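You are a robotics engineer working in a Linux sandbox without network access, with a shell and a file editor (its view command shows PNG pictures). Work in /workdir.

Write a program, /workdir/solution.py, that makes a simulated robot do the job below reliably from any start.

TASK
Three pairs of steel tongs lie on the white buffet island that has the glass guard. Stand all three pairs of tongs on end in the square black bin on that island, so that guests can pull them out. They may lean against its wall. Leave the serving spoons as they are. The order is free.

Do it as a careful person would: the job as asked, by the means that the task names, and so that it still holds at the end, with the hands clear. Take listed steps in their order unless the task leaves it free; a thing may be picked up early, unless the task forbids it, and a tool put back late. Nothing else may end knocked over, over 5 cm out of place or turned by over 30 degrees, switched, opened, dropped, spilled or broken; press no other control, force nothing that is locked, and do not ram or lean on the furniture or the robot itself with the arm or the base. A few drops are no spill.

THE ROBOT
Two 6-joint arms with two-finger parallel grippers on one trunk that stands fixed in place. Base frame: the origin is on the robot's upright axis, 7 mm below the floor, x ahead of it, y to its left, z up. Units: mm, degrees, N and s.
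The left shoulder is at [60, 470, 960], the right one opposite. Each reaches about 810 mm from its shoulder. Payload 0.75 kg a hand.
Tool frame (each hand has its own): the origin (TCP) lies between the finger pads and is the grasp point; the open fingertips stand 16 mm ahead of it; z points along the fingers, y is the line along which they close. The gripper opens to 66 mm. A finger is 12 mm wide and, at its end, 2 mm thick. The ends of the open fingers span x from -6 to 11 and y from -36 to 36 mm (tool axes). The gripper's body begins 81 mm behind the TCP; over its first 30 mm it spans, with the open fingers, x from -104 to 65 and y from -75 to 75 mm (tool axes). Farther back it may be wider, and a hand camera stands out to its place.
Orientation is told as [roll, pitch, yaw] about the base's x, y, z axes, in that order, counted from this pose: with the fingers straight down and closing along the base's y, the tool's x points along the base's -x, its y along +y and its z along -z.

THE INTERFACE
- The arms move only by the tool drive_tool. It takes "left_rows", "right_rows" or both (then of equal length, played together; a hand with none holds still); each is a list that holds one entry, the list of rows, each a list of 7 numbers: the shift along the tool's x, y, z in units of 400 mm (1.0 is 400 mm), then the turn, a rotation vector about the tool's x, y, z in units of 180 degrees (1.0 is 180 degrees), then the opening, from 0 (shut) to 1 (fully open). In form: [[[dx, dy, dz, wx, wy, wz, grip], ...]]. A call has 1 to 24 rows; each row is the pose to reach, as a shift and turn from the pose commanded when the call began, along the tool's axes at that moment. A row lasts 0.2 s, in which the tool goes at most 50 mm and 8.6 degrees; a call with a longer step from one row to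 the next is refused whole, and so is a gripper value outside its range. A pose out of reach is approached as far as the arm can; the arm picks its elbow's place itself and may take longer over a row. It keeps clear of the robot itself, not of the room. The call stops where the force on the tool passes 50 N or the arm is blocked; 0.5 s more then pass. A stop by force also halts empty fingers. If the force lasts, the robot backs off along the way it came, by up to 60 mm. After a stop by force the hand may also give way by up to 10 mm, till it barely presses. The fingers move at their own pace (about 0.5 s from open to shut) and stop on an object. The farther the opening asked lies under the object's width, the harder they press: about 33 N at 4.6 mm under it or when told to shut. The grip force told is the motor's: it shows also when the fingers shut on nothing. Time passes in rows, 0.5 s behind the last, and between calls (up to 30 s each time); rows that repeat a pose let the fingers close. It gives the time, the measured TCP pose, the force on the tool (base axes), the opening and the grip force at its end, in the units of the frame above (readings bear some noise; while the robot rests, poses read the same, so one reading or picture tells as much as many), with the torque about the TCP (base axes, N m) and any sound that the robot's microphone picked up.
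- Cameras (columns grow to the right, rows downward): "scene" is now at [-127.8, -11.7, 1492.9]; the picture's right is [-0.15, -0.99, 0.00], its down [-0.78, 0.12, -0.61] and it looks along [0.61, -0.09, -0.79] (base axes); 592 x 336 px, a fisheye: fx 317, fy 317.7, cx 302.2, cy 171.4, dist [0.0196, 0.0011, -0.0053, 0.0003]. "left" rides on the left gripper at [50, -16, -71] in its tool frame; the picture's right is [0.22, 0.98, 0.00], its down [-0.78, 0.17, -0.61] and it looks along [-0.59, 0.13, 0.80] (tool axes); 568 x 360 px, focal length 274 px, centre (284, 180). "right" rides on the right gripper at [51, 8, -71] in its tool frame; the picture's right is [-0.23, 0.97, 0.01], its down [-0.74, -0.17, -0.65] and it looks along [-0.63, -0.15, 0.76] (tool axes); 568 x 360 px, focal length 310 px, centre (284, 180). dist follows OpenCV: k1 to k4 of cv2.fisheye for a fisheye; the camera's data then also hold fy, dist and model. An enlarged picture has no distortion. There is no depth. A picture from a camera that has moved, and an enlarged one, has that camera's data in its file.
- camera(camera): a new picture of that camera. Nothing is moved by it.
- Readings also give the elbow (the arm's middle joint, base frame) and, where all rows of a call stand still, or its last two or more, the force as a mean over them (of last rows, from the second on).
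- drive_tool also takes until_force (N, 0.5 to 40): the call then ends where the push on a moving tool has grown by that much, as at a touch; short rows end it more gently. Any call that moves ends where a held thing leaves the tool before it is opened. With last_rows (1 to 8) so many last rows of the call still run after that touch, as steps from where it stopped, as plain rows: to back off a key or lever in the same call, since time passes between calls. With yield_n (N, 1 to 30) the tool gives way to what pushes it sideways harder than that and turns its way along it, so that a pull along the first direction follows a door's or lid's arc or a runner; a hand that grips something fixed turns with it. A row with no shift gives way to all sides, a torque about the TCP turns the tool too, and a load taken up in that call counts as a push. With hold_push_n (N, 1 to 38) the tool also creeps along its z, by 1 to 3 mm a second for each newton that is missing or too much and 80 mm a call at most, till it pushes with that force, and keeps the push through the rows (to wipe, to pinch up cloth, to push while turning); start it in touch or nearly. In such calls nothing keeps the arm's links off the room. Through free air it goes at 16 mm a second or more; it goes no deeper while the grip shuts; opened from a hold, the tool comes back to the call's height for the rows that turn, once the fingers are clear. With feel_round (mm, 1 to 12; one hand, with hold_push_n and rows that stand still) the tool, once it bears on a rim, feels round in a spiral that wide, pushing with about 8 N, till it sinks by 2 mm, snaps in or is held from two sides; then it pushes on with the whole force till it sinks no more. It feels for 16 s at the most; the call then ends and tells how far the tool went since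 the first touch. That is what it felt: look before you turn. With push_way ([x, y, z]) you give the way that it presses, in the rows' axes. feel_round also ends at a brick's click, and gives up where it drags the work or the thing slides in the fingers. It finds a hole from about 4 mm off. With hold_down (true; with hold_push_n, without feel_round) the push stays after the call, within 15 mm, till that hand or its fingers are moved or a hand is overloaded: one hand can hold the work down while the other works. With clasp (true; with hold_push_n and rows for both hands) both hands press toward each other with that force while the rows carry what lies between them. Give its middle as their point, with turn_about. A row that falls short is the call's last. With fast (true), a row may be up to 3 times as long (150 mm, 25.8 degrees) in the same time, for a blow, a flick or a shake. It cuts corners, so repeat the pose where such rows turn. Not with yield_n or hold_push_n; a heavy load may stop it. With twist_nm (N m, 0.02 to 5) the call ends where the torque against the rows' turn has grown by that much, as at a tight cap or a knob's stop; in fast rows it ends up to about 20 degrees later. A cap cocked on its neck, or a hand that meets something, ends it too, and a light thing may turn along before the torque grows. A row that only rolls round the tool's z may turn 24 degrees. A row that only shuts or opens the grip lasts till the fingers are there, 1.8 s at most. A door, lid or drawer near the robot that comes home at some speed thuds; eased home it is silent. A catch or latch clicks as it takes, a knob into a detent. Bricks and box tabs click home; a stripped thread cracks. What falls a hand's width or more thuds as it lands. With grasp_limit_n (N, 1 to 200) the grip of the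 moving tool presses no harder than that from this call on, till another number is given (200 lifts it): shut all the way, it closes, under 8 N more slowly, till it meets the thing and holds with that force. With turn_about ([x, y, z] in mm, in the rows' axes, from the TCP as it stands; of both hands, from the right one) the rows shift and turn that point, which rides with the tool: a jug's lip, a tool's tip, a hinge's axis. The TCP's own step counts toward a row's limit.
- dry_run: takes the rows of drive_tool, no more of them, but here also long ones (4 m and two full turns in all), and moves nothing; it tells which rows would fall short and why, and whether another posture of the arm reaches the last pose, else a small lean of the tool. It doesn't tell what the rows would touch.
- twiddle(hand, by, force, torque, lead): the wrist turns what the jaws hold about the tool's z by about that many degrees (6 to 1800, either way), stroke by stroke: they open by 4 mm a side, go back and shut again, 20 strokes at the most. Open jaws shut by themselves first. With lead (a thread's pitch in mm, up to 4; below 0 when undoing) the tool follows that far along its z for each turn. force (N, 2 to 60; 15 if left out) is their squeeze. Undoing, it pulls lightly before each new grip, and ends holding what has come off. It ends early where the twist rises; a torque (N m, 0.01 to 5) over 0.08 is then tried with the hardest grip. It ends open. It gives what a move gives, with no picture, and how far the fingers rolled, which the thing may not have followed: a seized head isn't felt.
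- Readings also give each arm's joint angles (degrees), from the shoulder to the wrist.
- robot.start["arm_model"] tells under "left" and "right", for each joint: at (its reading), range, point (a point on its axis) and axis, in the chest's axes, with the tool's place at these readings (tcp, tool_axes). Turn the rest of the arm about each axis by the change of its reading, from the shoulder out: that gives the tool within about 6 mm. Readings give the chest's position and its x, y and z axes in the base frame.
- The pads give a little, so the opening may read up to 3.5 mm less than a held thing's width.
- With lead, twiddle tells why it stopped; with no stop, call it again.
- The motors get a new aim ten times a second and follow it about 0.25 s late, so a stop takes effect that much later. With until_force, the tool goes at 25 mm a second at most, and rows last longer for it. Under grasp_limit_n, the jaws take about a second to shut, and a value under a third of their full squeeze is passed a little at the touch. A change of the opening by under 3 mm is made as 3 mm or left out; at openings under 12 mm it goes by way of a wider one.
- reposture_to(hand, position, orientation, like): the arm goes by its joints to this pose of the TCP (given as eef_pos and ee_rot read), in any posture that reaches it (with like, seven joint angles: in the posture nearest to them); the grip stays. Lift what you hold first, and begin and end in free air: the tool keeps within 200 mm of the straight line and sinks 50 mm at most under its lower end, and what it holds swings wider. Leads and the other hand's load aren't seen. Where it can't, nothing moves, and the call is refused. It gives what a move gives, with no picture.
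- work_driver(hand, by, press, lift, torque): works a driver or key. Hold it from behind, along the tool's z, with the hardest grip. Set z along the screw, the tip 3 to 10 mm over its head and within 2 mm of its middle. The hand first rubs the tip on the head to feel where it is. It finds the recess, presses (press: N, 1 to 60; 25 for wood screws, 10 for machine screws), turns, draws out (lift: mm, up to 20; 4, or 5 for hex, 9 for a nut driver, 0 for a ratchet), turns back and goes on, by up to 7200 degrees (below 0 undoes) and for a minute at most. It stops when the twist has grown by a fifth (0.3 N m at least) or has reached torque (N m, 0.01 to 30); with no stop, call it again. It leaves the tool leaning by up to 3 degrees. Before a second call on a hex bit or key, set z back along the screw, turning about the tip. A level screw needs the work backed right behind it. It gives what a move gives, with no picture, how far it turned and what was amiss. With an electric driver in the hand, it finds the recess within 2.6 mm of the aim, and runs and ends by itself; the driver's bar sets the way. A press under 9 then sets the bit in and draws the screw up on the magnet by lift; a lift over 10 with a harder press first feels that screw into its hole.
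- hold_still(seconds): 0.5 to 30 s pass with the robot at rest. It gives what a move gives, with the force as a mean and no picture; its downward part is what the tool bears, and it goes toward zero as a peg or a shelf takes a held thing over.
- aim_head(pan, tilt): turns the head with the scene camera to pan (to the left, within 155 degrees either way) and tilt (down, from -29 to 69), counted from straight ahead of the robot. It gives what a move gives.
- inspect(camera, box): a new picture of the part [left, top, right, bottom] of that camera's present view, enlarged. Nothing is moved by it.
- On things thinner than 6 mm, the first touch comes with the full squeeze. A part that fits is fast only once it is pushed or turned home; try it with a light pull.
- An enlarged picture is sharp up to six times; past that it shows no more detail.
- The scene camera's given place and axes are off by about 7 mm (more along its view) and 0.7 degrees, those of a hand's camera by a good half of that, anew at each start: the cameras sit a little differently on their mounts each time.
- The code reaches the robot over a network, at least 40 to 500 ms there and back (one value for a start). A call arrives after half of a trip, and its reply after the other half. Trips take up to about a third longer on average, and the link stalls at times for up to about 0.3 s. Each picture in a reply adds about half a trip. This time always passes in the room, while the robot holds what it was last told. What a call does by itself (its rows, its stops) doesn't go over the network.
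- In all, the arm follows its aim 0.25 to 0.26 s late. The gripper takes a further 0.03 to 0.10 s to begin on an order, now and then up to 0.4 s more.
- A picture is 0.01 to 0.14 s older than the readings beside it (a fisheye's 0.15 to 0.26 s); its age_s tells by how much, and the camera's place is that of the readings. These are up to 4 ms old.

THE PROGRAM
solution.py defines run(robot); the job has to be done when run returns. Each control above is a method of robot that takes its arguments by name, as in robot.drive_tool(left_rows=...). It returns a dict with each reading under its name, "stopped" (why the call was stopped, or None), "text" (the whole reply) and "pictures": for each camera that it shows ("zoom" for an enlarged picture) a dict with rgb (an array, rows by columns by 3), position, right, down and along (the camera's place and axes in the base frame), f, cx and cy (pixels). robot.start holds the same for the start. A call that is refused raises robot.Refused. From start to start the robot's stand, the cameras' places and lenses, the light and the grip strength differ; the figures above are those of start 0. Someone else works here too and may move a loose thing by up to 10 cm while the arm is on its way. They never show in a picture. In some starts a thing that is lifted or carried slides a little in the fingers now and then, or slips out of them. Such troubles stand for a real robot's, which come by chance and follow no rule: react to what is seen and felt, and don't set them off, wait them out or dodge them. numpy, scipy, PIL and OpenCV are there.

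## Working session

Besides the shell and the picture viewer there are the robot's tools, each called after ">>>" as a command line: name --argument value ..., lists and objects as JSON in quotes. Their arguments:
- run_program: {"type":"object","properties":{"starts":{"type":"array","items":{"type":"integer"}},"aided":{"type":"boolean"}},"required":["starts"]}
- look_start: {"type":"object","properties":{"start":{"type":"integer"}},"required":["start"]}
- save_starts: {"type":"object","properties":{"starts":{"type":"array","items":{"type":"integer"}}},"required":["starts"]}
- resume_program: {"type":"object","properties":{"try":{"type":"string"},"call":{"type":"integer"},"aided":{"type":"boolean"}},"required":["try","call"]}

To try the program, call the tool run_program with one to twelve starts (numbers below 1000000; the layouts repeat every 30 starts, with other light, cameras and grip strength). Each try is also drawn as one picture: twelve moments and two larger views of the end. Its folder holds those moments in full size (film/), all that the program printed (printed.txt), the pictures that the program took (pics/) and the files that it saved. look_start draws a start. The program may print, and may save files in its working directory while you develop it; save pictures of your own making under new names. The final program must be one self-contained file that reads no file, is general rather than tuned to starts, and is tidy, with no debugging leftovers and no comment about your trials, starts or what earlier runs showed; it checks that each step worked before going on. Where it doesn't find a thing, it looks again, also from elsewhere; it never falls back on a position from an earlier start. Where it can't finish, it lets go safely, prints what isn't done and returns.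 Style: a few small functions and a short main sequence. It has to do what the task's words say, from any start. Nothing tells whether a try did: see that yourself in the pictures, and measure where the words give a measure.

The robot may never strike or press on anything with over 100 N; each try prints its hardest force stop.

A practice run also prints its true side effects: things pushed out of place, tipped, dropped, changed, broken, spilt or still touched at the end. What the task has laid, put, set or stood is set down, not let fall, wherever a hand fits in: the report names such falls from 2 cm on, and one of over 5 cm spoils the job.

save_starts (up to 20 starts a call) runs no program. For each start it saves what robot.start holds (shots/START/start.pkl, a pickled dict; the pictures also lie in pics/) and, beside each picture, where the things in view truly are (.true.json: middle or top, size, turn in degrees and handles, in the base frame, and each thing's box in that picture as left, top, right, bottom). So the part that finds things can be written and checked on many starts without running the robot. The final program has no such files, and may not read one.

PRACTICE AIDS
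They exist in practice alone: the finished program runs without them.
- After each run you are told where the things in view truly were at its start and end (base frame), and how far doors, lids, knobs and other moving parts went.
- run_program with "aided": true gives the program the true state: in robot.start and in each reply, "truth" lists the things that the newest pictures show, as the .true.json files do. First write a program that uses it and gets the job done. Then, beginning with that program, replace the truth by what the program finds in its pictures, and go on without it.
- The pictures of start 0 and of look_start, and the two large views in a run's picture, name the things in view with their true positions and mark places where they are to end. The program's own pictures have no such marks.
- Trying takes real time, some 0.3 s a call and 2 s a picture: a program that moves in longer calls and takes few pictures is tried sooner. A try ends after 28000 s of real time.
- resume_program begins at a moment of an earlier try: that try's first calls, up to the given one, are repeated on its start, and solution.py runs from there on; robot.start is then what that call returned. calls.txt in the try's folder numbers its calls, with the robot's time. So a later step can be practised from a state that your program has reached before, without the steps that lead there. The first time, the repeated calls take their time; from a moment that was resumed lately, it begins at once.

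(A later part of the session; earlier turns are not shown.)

View /workdir/pics/sheet0.png

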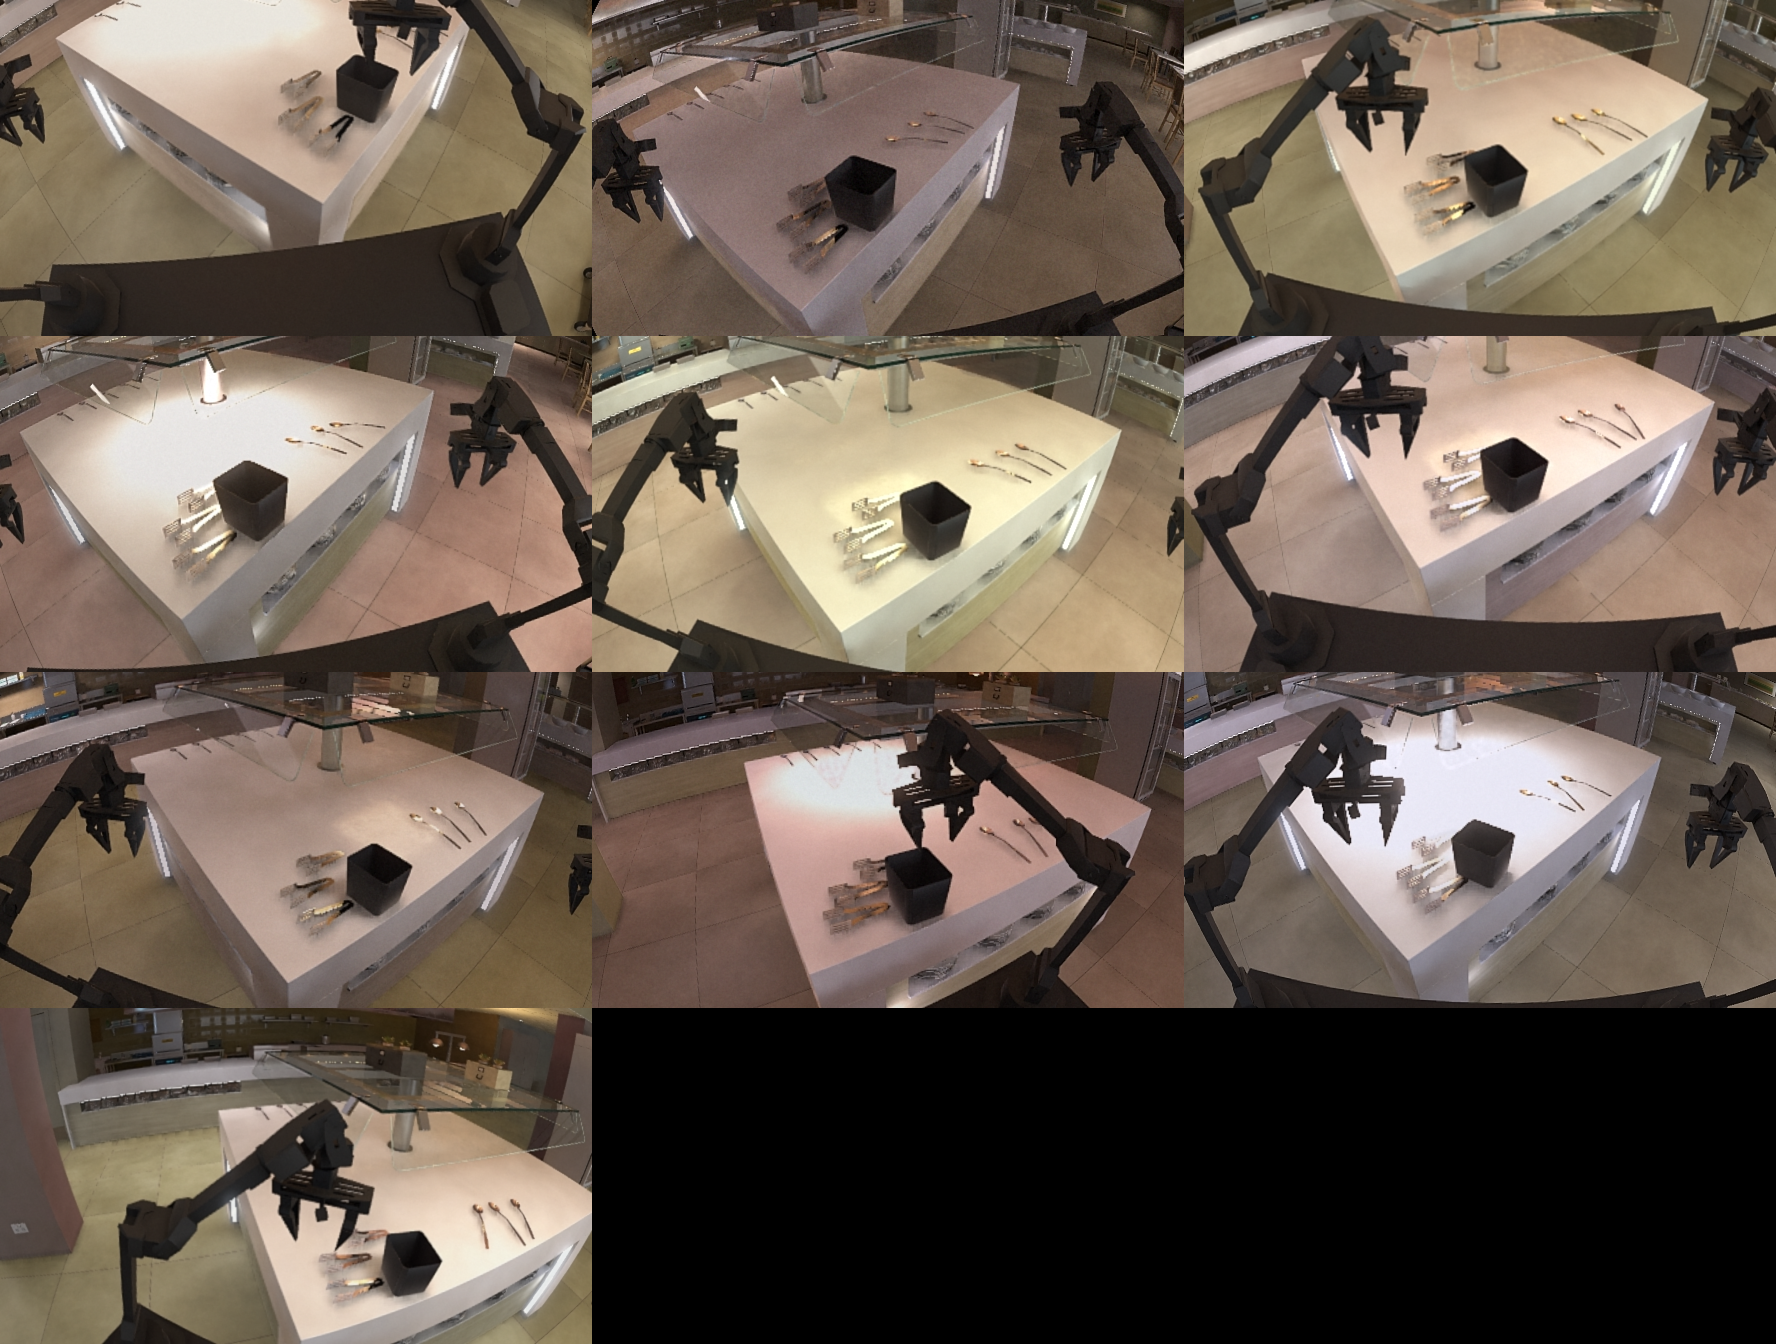

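View /workdir/pics/sheet1.png

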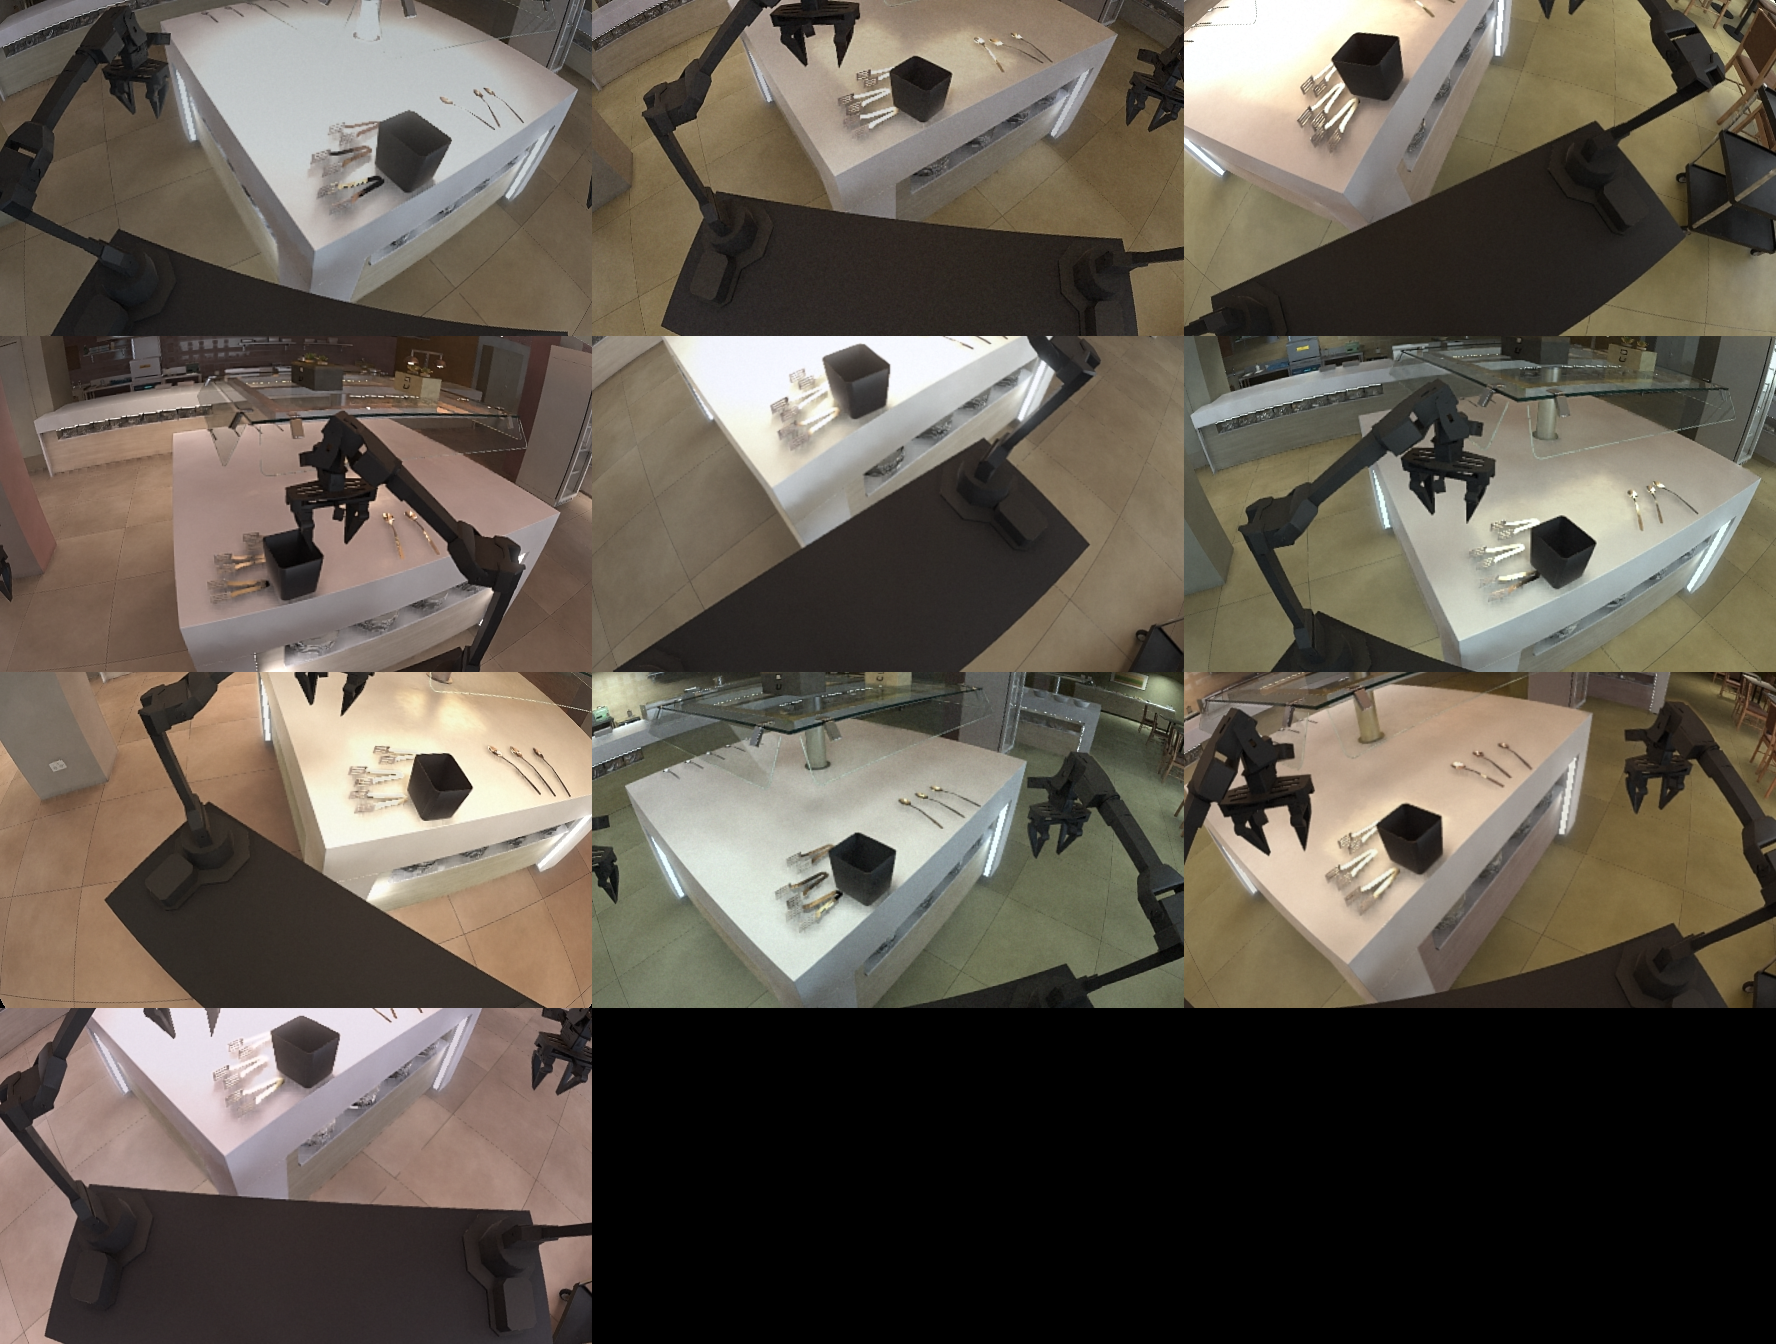

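```bash
mkdir -p /workdir/dev && cd /workdir && cat > solution.py <<'EOF'
import numpy as np, cv2, pickle
from scipy.spatial.transform import Rotation as Rot
R0=np.diag([-1.,1,-1])
def project(pic,P):
    P=np.atleast_2d(P)-pic['position']
    c=P@np.array([pic['right'],pic['down'],pic['along']]).T
    x=c[:,:2]/c[:,2:]
    if pic.get('model')=='fisheye':
        r=np.linalg.norm(x,axis=1,keepdims=True)+1e-9;t=np.arctan(r);k=pic['dist']
        x=x*t*(1+k[0]*t**2+k[1]*t**4+k[2]*t**6+k[3]*t**8)/r
    return x*[pic['f'],pic.get('fy',pic['f'])]+[pic['cx'],pic['cy']]
LOG=[]
def run(robot):
    def call(n,**k):
        r=getattr(robot,n)(**k);LOG.append((n,k,r));print('>>',n,{a:b for a,b in k.items() if 'rows' not in a});print(r['text']);print({a:(b['rgb'].shape,b['f']) for a,b in r.get('pictures',{}).items()});return r
    s=robot.start
    T=[t for t in s['truth'] if t['name']=='pastry tongs'];B=[t for t in s['truth'] if 'bin' in t['name']][0]
    c=np.mean([t['centre'] for t in T+[B]],0)
    d=c-s['pictures']['scene']['position']
    r=call('aim_head',pan=float(np.degrees(np.arctan2(d[1],d[0]))),tilt=float(np.degrees(np.arctan2(-d[2],np.hypot(d[0],d[1])))))
    r=call('camera',camera='scene');pic=r['pictures']['scene']
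    u,v=project(pic,c)[0]
    call('inspect',camera='scene',box=[int(u-99),int(v-70),int(u+99),int(v+70)])
    for t in T+[B]:
        u,v=project(pic,np.array(t['centre'])+[6,20,0])[0]
        call('inspect',camera='scene',box=[int(u-49),int(v-40),int(u+49),int(v+40)])
    p=np.array(s['left_eef_pos']);R=Rot.from_euler('xyz',s['left_ee_rot'],degrees=True).as_matrix()@R0
    def move(p1,R1,g=1.,**k):
        nonlocal p,R
        d=R.T@(p1-p);w=Rot.from_matrix(R.T@R1).as_rotvec(degrees=True)
        n=int(max(np.linalg.norm(d)/40,np.linalg.norm(w)/8))+1
        rows=[[*(d*(i+1)/n/400),*(w*(i+1)/n/180),g] for i in range(n)]
        print(robot.dry_run(left_rows=[rows])['text'])
        r=call('drive_tool',left_rows=[rows],**k);p,R=p1,R1
        print('cmd',p1,Rot.from_matrix(R1@R0).as_euler('xyz',degrees=True))
        return r
    t=T[0];c=np.array(t['centre'])
    for yaw,pitch,off in [(-40,0,[-30,40,170]),(-40,20,[20,20,110]),(-40,-45,[-100,100,60]),(45,-20,[-60,-30,70])]:
        move(c+off,Rot.from_euler('xyz',[0,pitch,yaw],degrees=True).as_matrix()@R0)
        call('camera',camera='left')
        call('inspect',camera='left',box=[142,90,426,270])
        u,v=project(pic,p+[0,0,50])[0]
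        call('inspect',camera='scene',box=[int(u-80),int(v-70),int(u+80),int(v+70)])
    move(p+[0,0,100],R,0.)
    call('camera',camera='left')
    pickle.dump(LOG,open('log.pkl','wb'))
EOF
```

```text
(no output)
```

>>> run_program --starts '[1]' --aided true

```text
start 1: the program ran to its end; ended at 22 s after 30 calls; force stops 0; side effects: none; picture: runs/004_start1/film.png
truly, at the start (base frame, mm): pastry tongs middle [399.0, 108.0, 925.0], turned 48.0 degrees; left peel bin middle [533.0, 6.0, 979.0], turned -38.0 degrees; pastry tongs middle [509.0, 157.0, 925.0], turned 48.0 degrees; pastry tongs middle [644.0, 144.0, 925.0], turned 48.0 degrees; tongs arm middle [412.0, 150.0, 926.0], turned to -0.0 degrees (shut 0.0, open 16.0); tongs arm middle [522.0, 199.0, 926.0], turned to -0.0 degrees (shut 0.0, open 16.0)
truly, at the end (base frame, mm): pastry tongs middle [399.0, 108.0, 925.0], turned 48.0 degrees; left peel bin middle [533.0, 6.0, 979.0], turned -38.0 degrees; pastry tongs middle [509.0, 157.0, 925.0], turned 48.0 degrees; pastry tongs middle [644.0, 144.0, 925.0], turned 48.0 degrees; tongs arm middle [412.0, 150.0, 926.0], turned to -0.0 degrees (shut 0.0, open 16.0); tongs arm middle [522.0, 199.0, 926.0], turned to -0.0 degrees (shut 0.0, open 16.0); tongs arm middle [658.0, 186.0, 926.0], turned to -0.0 degrees (shut 0.0, open 16.0)
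truly, parts that move: tongs arm turns from 0 (shut) to 16 (open) degrees: -0 at the start, -0 to -0 on the way, -0 at the end; tongs arm turns from 0 (shut) to 16 (open) degrees: -0 at the start, -0 to -0 on the way, -0 at the end; tongs arm turns from 0 (shut) to 16 (open) degrees: -0 at the start, -0 to -0 on the way, -0 at the end
': ((360, 568, 3), 313.6)}
>> inspect {'camera': 'left', 'box': [142, 90, 426, 270]}
2.00 times; it has an f, cx and cy of its own
{'zoom': ((360, 568, 3), 627.1)}
>> inspect {'camera': 'scene', 'box': [175, 125, 335, 265]}
3.38 times; it has an f, cx and cy of its own
{'zoom': ((592, 592, 3), 1031.2)}
every row is in reach
>> drive_tool {}
clock: 18.5
left_eef_pos: [325.6, 84.7, 1006.4]
left_ee_rot: [-6.4, -21.1, 46.6]
left_ft_force: [-9.5, 18.3, -7.0]
left_wrist_torque: [-0.22, -0.19, -0.17]
left_grip_width: 66.0
left_grasp_force: 0.1
left_joint angles: [64.6, 22.1, 0.0, 72.5, -22.0, 87.2, 111.4]
left_elbow: [132.0, 318.1, 1215.9]
right_eef_pos: [299.8, -470.0, 1157.5]
right_ee_rot: [0.2, 0.5, -0.2]
right_ft_force: [-1.2, 0.1, -1.9]
right_wrist_torque: [0.06, -0.3, 0.01]
right_grip_width: 66.0
right_grasp_force: 0.1
right_joint angles: [-0.1, -19.3, 0.0, 91.0, 0.2, 108.9, 0.1]
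right_elbow: [17.1, -470.0, 1263.0]
left joints allow a turn about the tool's z of: [280.0, -60.0]
chest position: [-0.1, 0.1, 960.0]
chest axes: [[1.0, 0.0, 0.0], [0.0, 1.0, 0.0], [0.0, 0.0, 1.0]]
head pan, tilt: [10.3, 41.9]
{}
cmd [339.  78. 995.] [-3.18055468e-15 -2.00000000e+01  4.50000000e+01]
>> camera {'camera': 'left'}
taken
{'left': ((360, 568, 3), 313.6)}
>> inspect {'camera': 'left', 'box': [142, 90, 426, 270]}
2.00 times; it has an f, cx and cy of its own
{'zoom': ((360, 568, 3), 627.1)}
>> inspect {'camera': 'scene', 'box': [238, 117, 398, 257]}
3.51 times; it has an f, cx and cy of its own
{'zoom': ((592, 592, 3), 1072.9)}
every row is in reach
>> drive_tool {}
clock: 21.4
left_eef_pos: [318.4, 90.0, 1104.7]
left_ee_rot: [-6.5, -21.0, 47.3]
left_ft_force: [-8.4, 20.7, -12.6]
left_wrist_torque: [-0.31, -0.01, -0.11]
left_grip_width: 0.0
left_grasp_force: 23.8
left_joint angles: [65.1, 22.4, 0.0, 53.1, -22.7, 105.2, 105.3]
left_elbow: [131.2, 316.1, 1214.9]
right_eef_pos: [299.8, -470.0, 1157.5]
right_ee_rot: [0.2, 0.5, -0.2]
right_ft_force: [-0.1, -0.2, -1.5]
right_wrist_torque: [0.0, -0.34, 0.0]
right_grip_width: 66.0
right_grasp_force: 0.1
right_joint angles: [-0.1, -19.3, 0.0, 91.0, 0.2, 108.9, 0.1]
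right_elbow: [17.1, -470.0, 1263.0]
left joints allow a turn about the tool's z of: [280.0, -70.0]
chest position: [-0.1, 0.1, 960.0]
chest axes: [[1.0, 0.0, 0.0], [0.0, 1.0, 0.0], [0.0, 0.0, 1.0]]
head pan, tilt: [10.3, 41.9]
{}
cmd [ 339.   78. 1095.] [-3.18055468e-15 -2.00000000e+01  4.50000000e+01]
>> camera {'camera': 'left'}
taken
{'left': ((360, 568, 3), 313.6)}
```

```bash
cd /workdir/runs/004_start1 && ls . pics film; grep -E "^>>|cmd|left_eef|left_ee_rot|left_ft|left_joint|reach|times|short" printed.txt; cat calls.txt | cut -c1-200 | head; cat > /workdir/dev/mont.py <<'EOF'
import sys
from PIL import Image
def mont(fs,out,cols=3,w=None):
    ims=[Image.open(f).convert('RGB') if isinstance(f,str) else Image.fromarray(f) for f in fs]
    if w: ims=[i.resize((w,int(i.height*w/i.width))) for i in ims]
    W=max(i.width for i in ims);H=max(i.height for i in ims)
    rows=(len(ims)+cols-1)//cols
    m=Image.new('RGB',(W*min(cols,len(ims)),H*rows))
    for k,i in enumerate(ims): m.paste(i,((k%cols)*W,(k//cols)*H))
    m.save(out)
if __name__=='__main__':
    mont(sys.argv[3:],'/workdir/pics/m.png',int(sys.argv[1]),int(sys.argv[2]) or None)
EOF
python3 /workdir/dev/mont.py 3 0 $(ls pics/*zoom*.png | head -5)
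```

```text
.:
calls.txt
film
film.png
log.pkl
pics
printed.txt
solution.py

film:
00_0s.png
01_0s.png
02_2s.png
03_2s.png
04_7s.png
05_7s.png
06_14s.png
07_14s.png
08_19s.png
09_19s.png
10_22s.png
11_22s.png

pics:
000_left.json
000_left.png
000_right.json
000_right.png
000_scene.json
000_scene.png
002_scene.json
002_scene.png
003_zoom.json
003_zoom.png
004_zoom.json
004_zoom.png
005_zoom.json
005_zoom.png
006_zoom.json
006_zoom.png
007_zoom.json
007_zoom.png
010_left.json
010_left.png
012_zoom.json
012_zoom.png
013_zoom.json
013_zoom.png
016_left.json
016_left.png
017_zoom.json
017_zoom.png
018_zoom.json
018_zoom.png
022_left.json
022_left.png
023_zoom.json
023_zoom.png
024_zoom.json
024_zoom.png
027_left.json
027_left.png
028_zoom.json
028_zoom.png
030_zoom.json
030_zoom.png
033_left.json
033_left.png
>> aim_head {'pan': 10.439428160759538, 'tilt': 41.938597976048726}
left_eef_pos: [300.0, 469.8, 1157.2]
left_ee_rot: [0.1, 0.6, -0.2]
left_ft_force: [-1.2, -0.2, -2.2]
left_joint angles: [0.1, -19.3, 0.0, 91.0, -0.1, 108.9, -0.2]
>> camera {'camera': 'scene'}
>> inspect {'camera': 'scene', 'box': [219, 97, 417, 237]}
2.82 times; it has an f, cx and cy of its own
>> inspect {'camera': 'scene', 'box': [253, 160, 351, 240]}
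5.88 times; it has an f, cx and cy of its own
>> inspect {'camera': 'scene', 'box': [244, 129, 342, 209]}
5.93 times; it has an f, cx and cy of its own
>> inspect {'camera': 'scene', 'box': [257, 102, 355, 182]}
5.89 times; it has an f, cx and cy of its own
>> inspect {'camera': 'scene', 'box': [298, 116, 396, 196]}
5.83 times; it has an f, cx and cy of its own
every row is in reach
>> drive_tool {}
left_eef_pos: [367.2, 150.9, 1094.5]
left_ee_rot: [0.4, 0.4, -39.6]
left_ft_force: [-13.9, 15.1, -11.9]
left_joint angles: [46.2, 18.7, 0.0, 58.0, -0.3, 103.8, 6.5]
cmd [ 369.  148. 1095.] [  0.   0. -40.]
>> camera {'camera': 'left'}
>> inspect {'camera': 'left', 'box': [142, 90, 426, 270]}
2.00 times; it has an f, cx and cy of its own
>> inspect {'camera': 'scene', 'box': [207, 67, 367, 207]}
3.45 times; it has an f, cx and cy of its own
left hand would fall short: row 3 (row 3: joint 5 at its end (1 is at the shoulder); short by 26.0 mm and 6.0 degrees; no clear posture reaches the last pose from here; it does with the tool turned by [-19.0, -23.0, 0.0] degrees about the base axes)
>> drive_tool {}
left_eef_pos: [402.7, 133.9, 1052.8]
left_ee_rot: [0.6, 14.2, -39.8]
left_ft_force: [-9.6, 8.3, -3.3]
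left_joint angles: [44.2, 43.6, 0.0, 24.8, 0.6, 125.8, 4.5]
left hand out of reach, approached as far as the arm can: row 3 (row 3: joint 5 at its end (1 is at the shoulder); short by 26.0 mm and 6.0 degrees)
cmd [ 419.  128. 1035.] [  0.  20. -40.]
>> camera {'camera': 'left'}
>> inspect {'camera': 'left', 'box': [142, 90, 426, 270]}
2.00 times; it has an f, cx and cy of its own
>> inspect {'camera': 'scene', 'box': [222, 77, 382, 217]}
3.50 times; it has an f, cx and cy of its own
every row is in reach
>> drive_tool {}
left_eef_pos: [291.3, 212.2, 983.6]
left_ee_rot: [0.9, -50.5, -40.1]
left_ft_force: [8.7, -10.7, 1.3]
left_joint angles: [55.3, -23.5, 0.0, 143.1, -49.0, 16.7, 57.5]
cmd [299. 208. 985.] [  0. -45. -40.]
>> camera {'camera': 'left'}
>> inspect {'camera': 'left', 'box': [142, 90, 426, 270]}
2.00 times; it has an f, cx and cy of its own
>> inspect {'camera': 'scene', 'box': [175, 125, 335, 265]}
3.38 times; it has an f, cx and cy of its own
every row is in reach
>> drive_tool {}
left_eef_pos: [325.6, 84.7, 1006.4]
left_ee_rot: [-6.4, -21.1, 46.6]
left_ft_force: [-9.5, 18.3, -7.0]
left_joint angles: [64.6, 22.1, 0.0, 72.5, -22.0, 87.2, 111.4]
cmd [339.  78. 995.] [-3.18055468e-15 -2.00000000e+01  4.50000000e+01]
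>> camera {'camera': 'left'}
>> inspect {'camera': 'left', 'box': [142, 90, 426, 270]}
2.00 times; it has an f, cx and cy of its own
>> inspect {'camera': 'scene', 'box': [238, 117, 398, 257]}
3.51 times; it has an f, cx and cy of its own
every row is in reach
>> drive_tool {}
left_eef_pos: [318.4, 90.0, 1104.7]
left_ee_rot: [-6.5, -21.0, 47.3]
left_ft_force: [-8.4, 20.7, -12.6]
left_joint angles: [65.1, 22.4, 0.0, 53.1, -22.7, 105.2, 105.3]
cmd [ 339.   78. 1095.] [-3.18055468e-15 -2.00000000e+01  4.50000000e+01]
>> camera {'camera': 'left'}
1 1.4 s aim_head
2 1.6 s camera
3 2.0 s inspect
4 2.4 s inspect
5 2.8 s inspect
6 3.2 s inspect
7 3.6 s inspect
8 4.0 s dry_run
9 6.6 s drive_tool
10 6.9 s camera
```

View /workdir/pics/m.png

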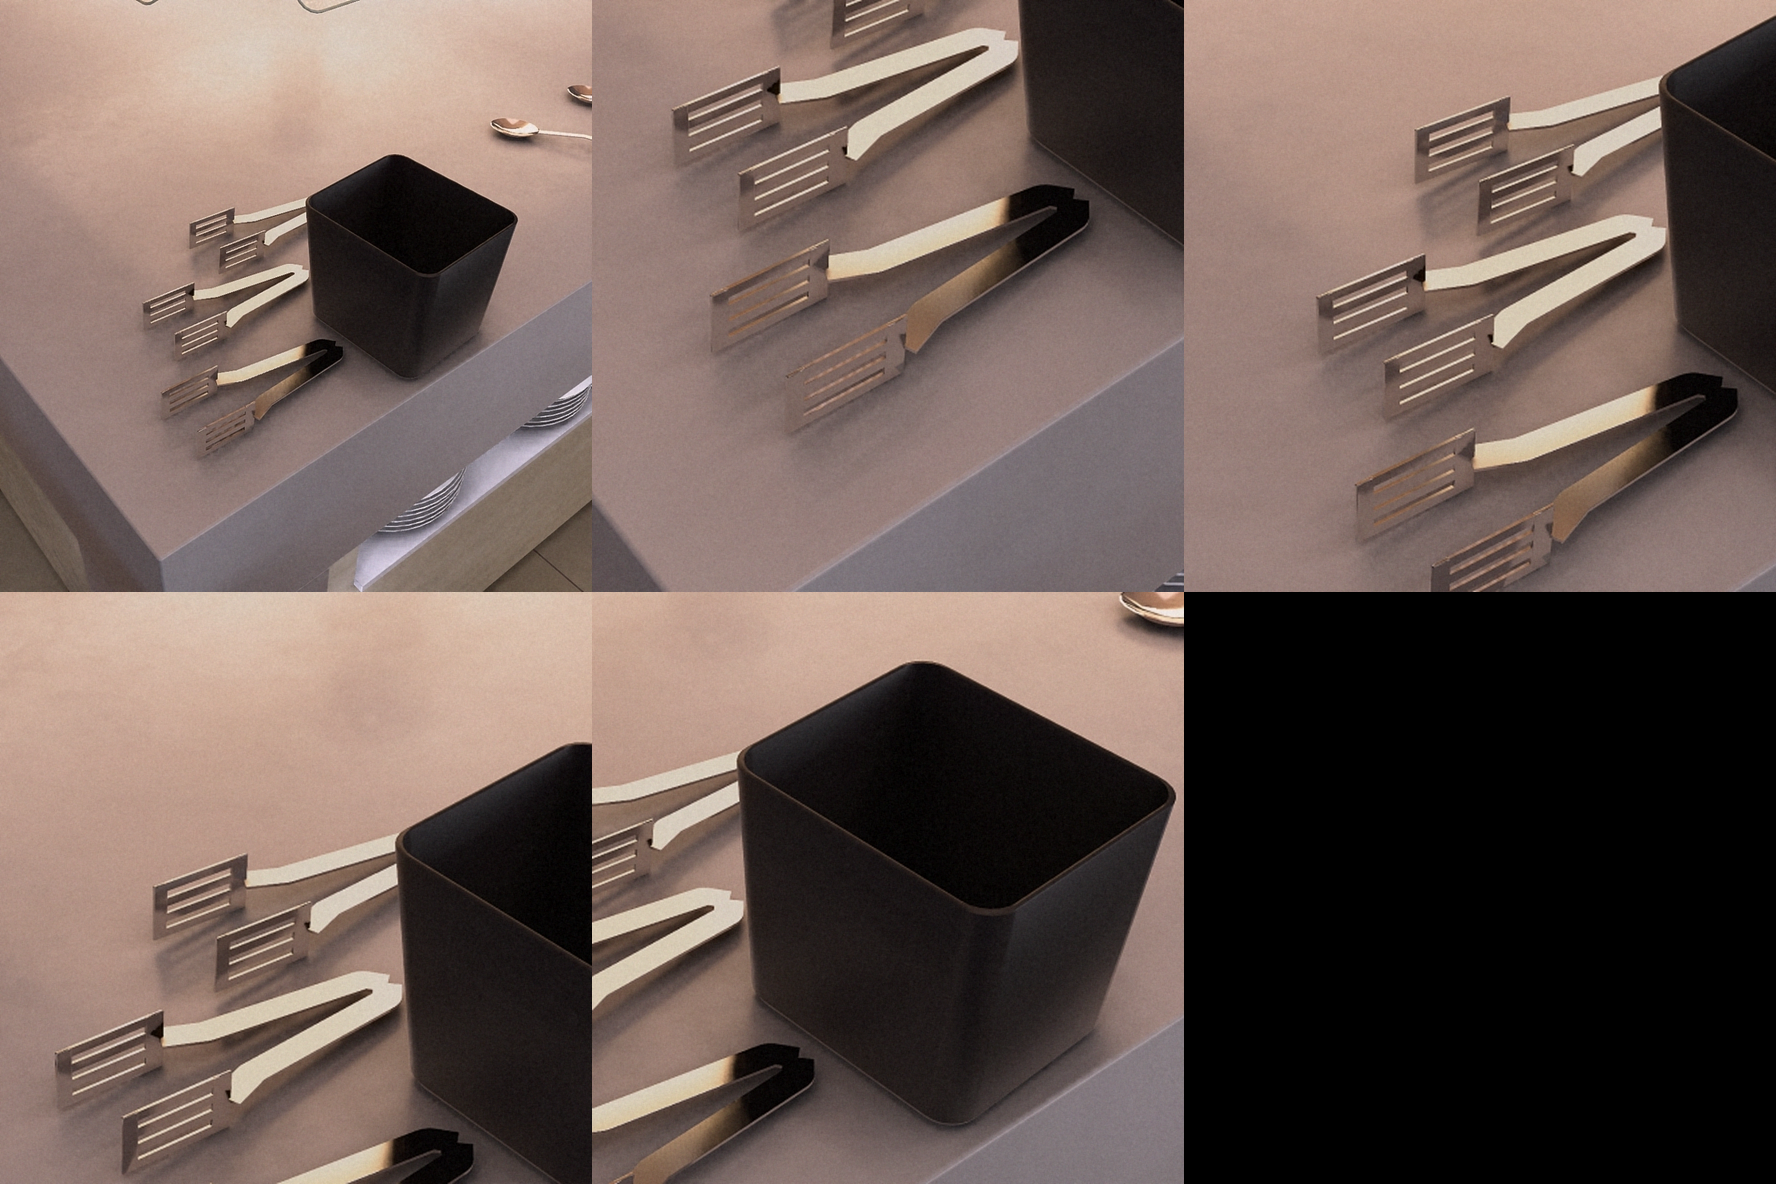

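```bash
cd /workdir/runs/004_start1/pics && python3 /workdir/dev/mont.py 3 0 010_left.png 012_zoom.png 016_left.png 017_zoom.png 022_left.png 023_zoom.png 027_left.png 028_zoom.png 033_left.png; cp /workdir/pics/m.png /workdir/pics/m1.png;  python3 /workdir/dev/mont.py 4 450 013_zoom.png 018_zoom.png 024_zoom.png 030_zoom.png
```

```text
(no output)
```

View /workdir/pics/m1.png

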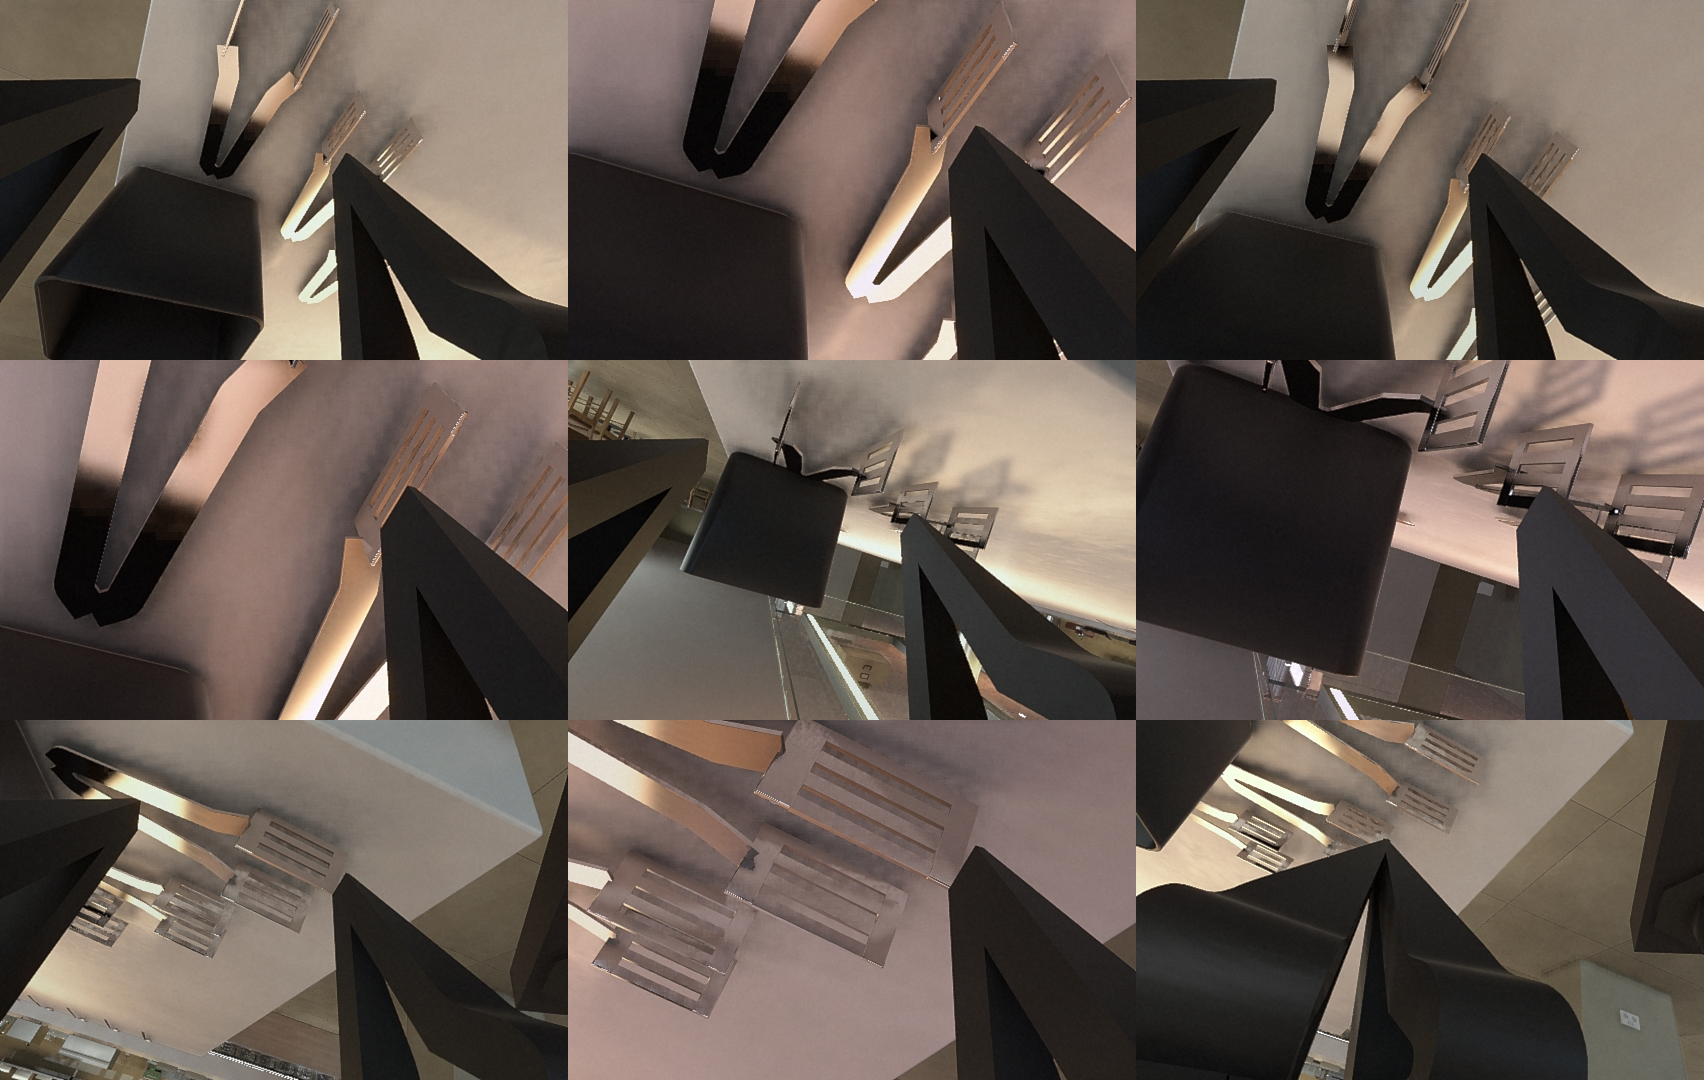

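View /workdir/pics/m.png

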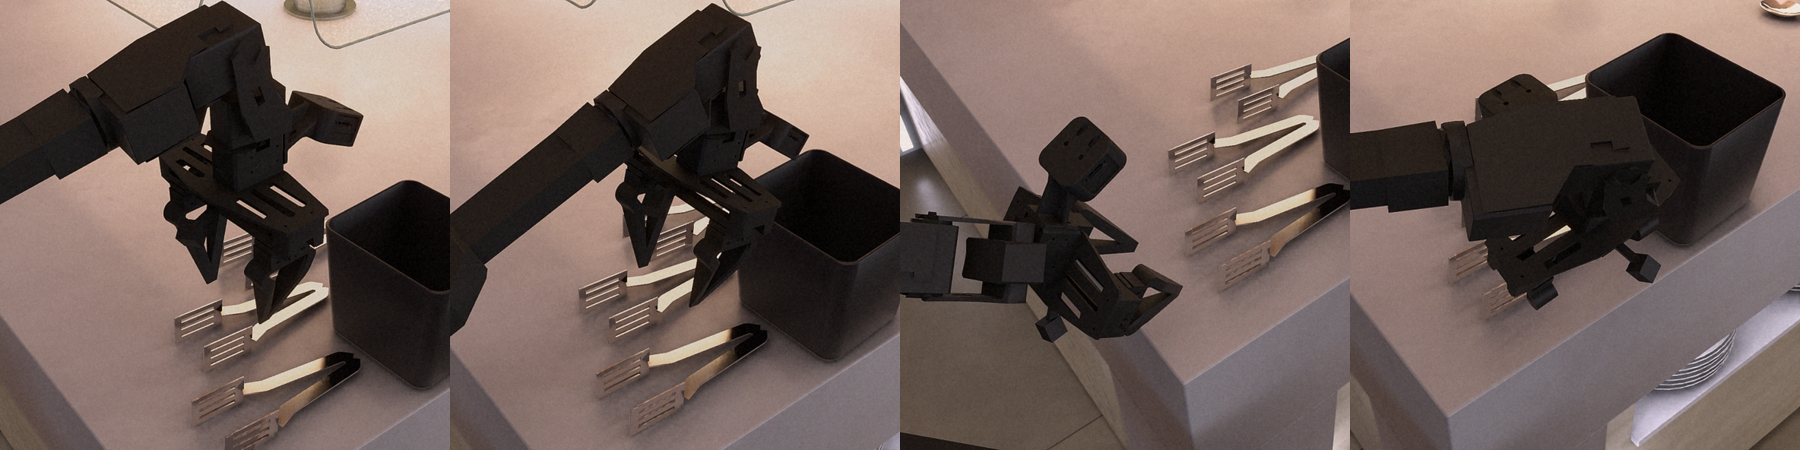

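```bash
cd /workdir && cat > dev/xlib.py <<'EOF'
import numpy as np, cv2, pickle
from scipy.spatial.transform import Rotation as Rot
np.set_printoptions(precision=1,suppress=True,linewidth=200)
R0=np.diag([-1.,1,-1])
def project(pic,P):
    P=np.atleast_2d(P)-pic['position']
    c=P@np.array([pic['right'],pic['down'],pic['along']]).T
    x=c[:,:2]/c[:,2:]
    if pic.get('model')=='fisheye':
        r=np.linalg.norm(x,axis=1,keepdims=True)+1e-9;t=np.arctan(r);k=pic['dist']
        x=x*t*(1+k[0]*t**2+k[1]*t**4+k[2]*t**6+k[3]*t**8)/r
    return x*[pic['f'],pic.get('fy',pic['f'])]+[pic['cx'],pic['cy']]
def ori(az,tilt,roll=0): return Rot.from_euler('xyz',[0,-tilt,az],degrees=True).as_matrix()@R0@Rot.from_euler('z',roll,degrees=True).as_matrix()
class X:
    def __init__(s,robot,hand='left'):
        s.robot=robot;s.st=dict(robot.start);s.log=[('start',{},robot.start)];s.hand=hand;s.g=1.
    def call(s,n,**k):
        r=getattr(s.robot,n)(**k);s.log.append((n,k,r));s.st.update(r);return r
    def pose(s):
        return np.array(s.st[s.hand+'_eef_pos']),Rot.from_euler('xyz',s.st[s.hand+'_ee_rot'],degrees=True).as_matrix()@R0
    def move(s,p1=None,R1=None,g=None,step=35,hold=0,tag='',**k):
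        p,R=s.pose();p1=p if p1 is None else np.array(p1,float);R1=R if R1 is None else R1
        if g is not None:s.g=g
        d=R.T@(p1-p);w=Rot.from_matrix(R.T@R1).as_rotvec(degrees=True)
        n=min(24,int(max(np.linalg.norm(d)/step,np.linalg.norm(w)/7))+1)
        rows=[[*(d*(i+1)/n/400),*(w*(i+1)/n/180),s.g] for i in range(n)];rows+=[rows[-1]]*hold
        r=s.call('drive_tool',**{s.hand+'_rows':[rows]},**k);p,R=s.pose();h=s.hand
        extra=[l for l in r['text'].split('\n') if not l.startswith(('left_','right_','chest','clock','head')) and 'allow a turn' not in l]
        print(f"{tag:8s} t={r['clock']} p={p} err={p-p1} ang={Rot.from_matrix(R@R1.T).as_rotvec(degrees=True)} F={r[h+'_ft_force']} w={r[h+'_grip_width']} gf={r[h+'_grasp_force']}",r['stopped'] or '',*extra)
        return r
    def aim(s,c):
        d=np.array(c)-[-128,0,1493]
        s.call('aim_head',pan=float(np.degrees(np.arctan2(d[1],d[0]))),tilt=float(np.degrees(np.arctan2(-d[2],np.hypot(d[0],d[1])))))
        r=s.call('camera',camera='scene');s.pic=r['pictures']['scene'];return r
    def zoom(s,c,h=70):
        u,v=project(s.pic,np.array(c))[0]
        return s.call('inspect',camera='scene',box=[max(0,int(u-h)),max(0,int(v-h)),min(592,int(u+h)),min(336,int(v+h))])
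    def show(s,r,near=None):
        for t in r.get('truth',[]):
            if near is None or np.linalg.norm(np.array(t['centre'])-near)<110:
                if 'tongs' in t['name'] or near is None: print('      ',t['name'],{k:v for k,v in t.items() if k in('centre','yaw','tilt','pivot','now','axis','foot_top_z')})
def tong_frame(t):
    k=t['size'][2]/180;az=t['yaw']-90
    a=np.radians(az);u=np.array([np.cos(a),np.sin(a),0]);v=np.array([-u[1],u[0],0])
    piv=np.array(t['centre'])+k*(89.5*u+19.5*v)-[0,0,8*k]
    return piv,az,u,v,k
EOF
cat dev/xlib.py - > solution.py <<'EOF'
def run(robot):
    x=X(robot);r=x.aim([480,100,980])
    T=sorted([t for t in r['truth'] if t['name']=='pastry tongs'],key=lambda t:t['centre'][0]);B=[t for t in r['truth'] if 'bin' in t['name']][0]
    zt=B['foot_top_z'][0]
    piv,az,u,v,k=tong_frame(T[1]);print(piv,az,zt)
    g=piv-38*u;R=ori(az,28);g[2]=zt+17;g-=4*u
    x.move(g+[0,0,120]-60*u,R,tag='pre');x.call('camera',camera='left')
    x.move(g+[0,0,40],R,g=0.9,tag='pre2');x.call('camera',camera='left')
    x.move(g+[0,0,20],R,tag='pre3')
    for i in range(8):
        p,_=x.pose();r=x.move(p-[0,0,4],None,tag='down')
    x.show(x.call('camera',camera='left'),g);x.zoom(g,50)
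    x.move(x.pose()[0]+[0,0,8],tag='ease')
    x.move(g=0,hold=8,grasp_limit_n=5,tag='close');x.show(x.call('camera',camera='left'),g)
    x.move(g=0,hold=8,grasp_limit_n=12,tag='close');x.show(x.call('camera',camera='left'),g)
    x.move(g=0,hold=8,grasp_limit_n=200,tag='close');x.show(x.call('camera',camera='left'),g)
    r=x.move(g+[0,0,40]-20*u,R,tag='lift');x.show(r,x.pose()[0]);x.show(x.call('camera',camera='left'),x.pose()[0])
    r=x.move(g+[0,0,170]-80*u,ori(az,45),tag='lift');x.show(x.call('camera',camera='left'),x.pose()[0]);x.zoom(x.pose()[0],70)
    for f in (12,8,5,3,2,1.5,1):
        x.move(g=0,hold=8,grasp_limit_n=f,tag=f'lim{f}');x.show(x.zoom(x.pose()[0],70),x.pose()[0])
    x.call('camera',camera='left')
    pickle.dump(x.log,open('log.pkl','wb'))
EOF
```

```text
(no output)
```

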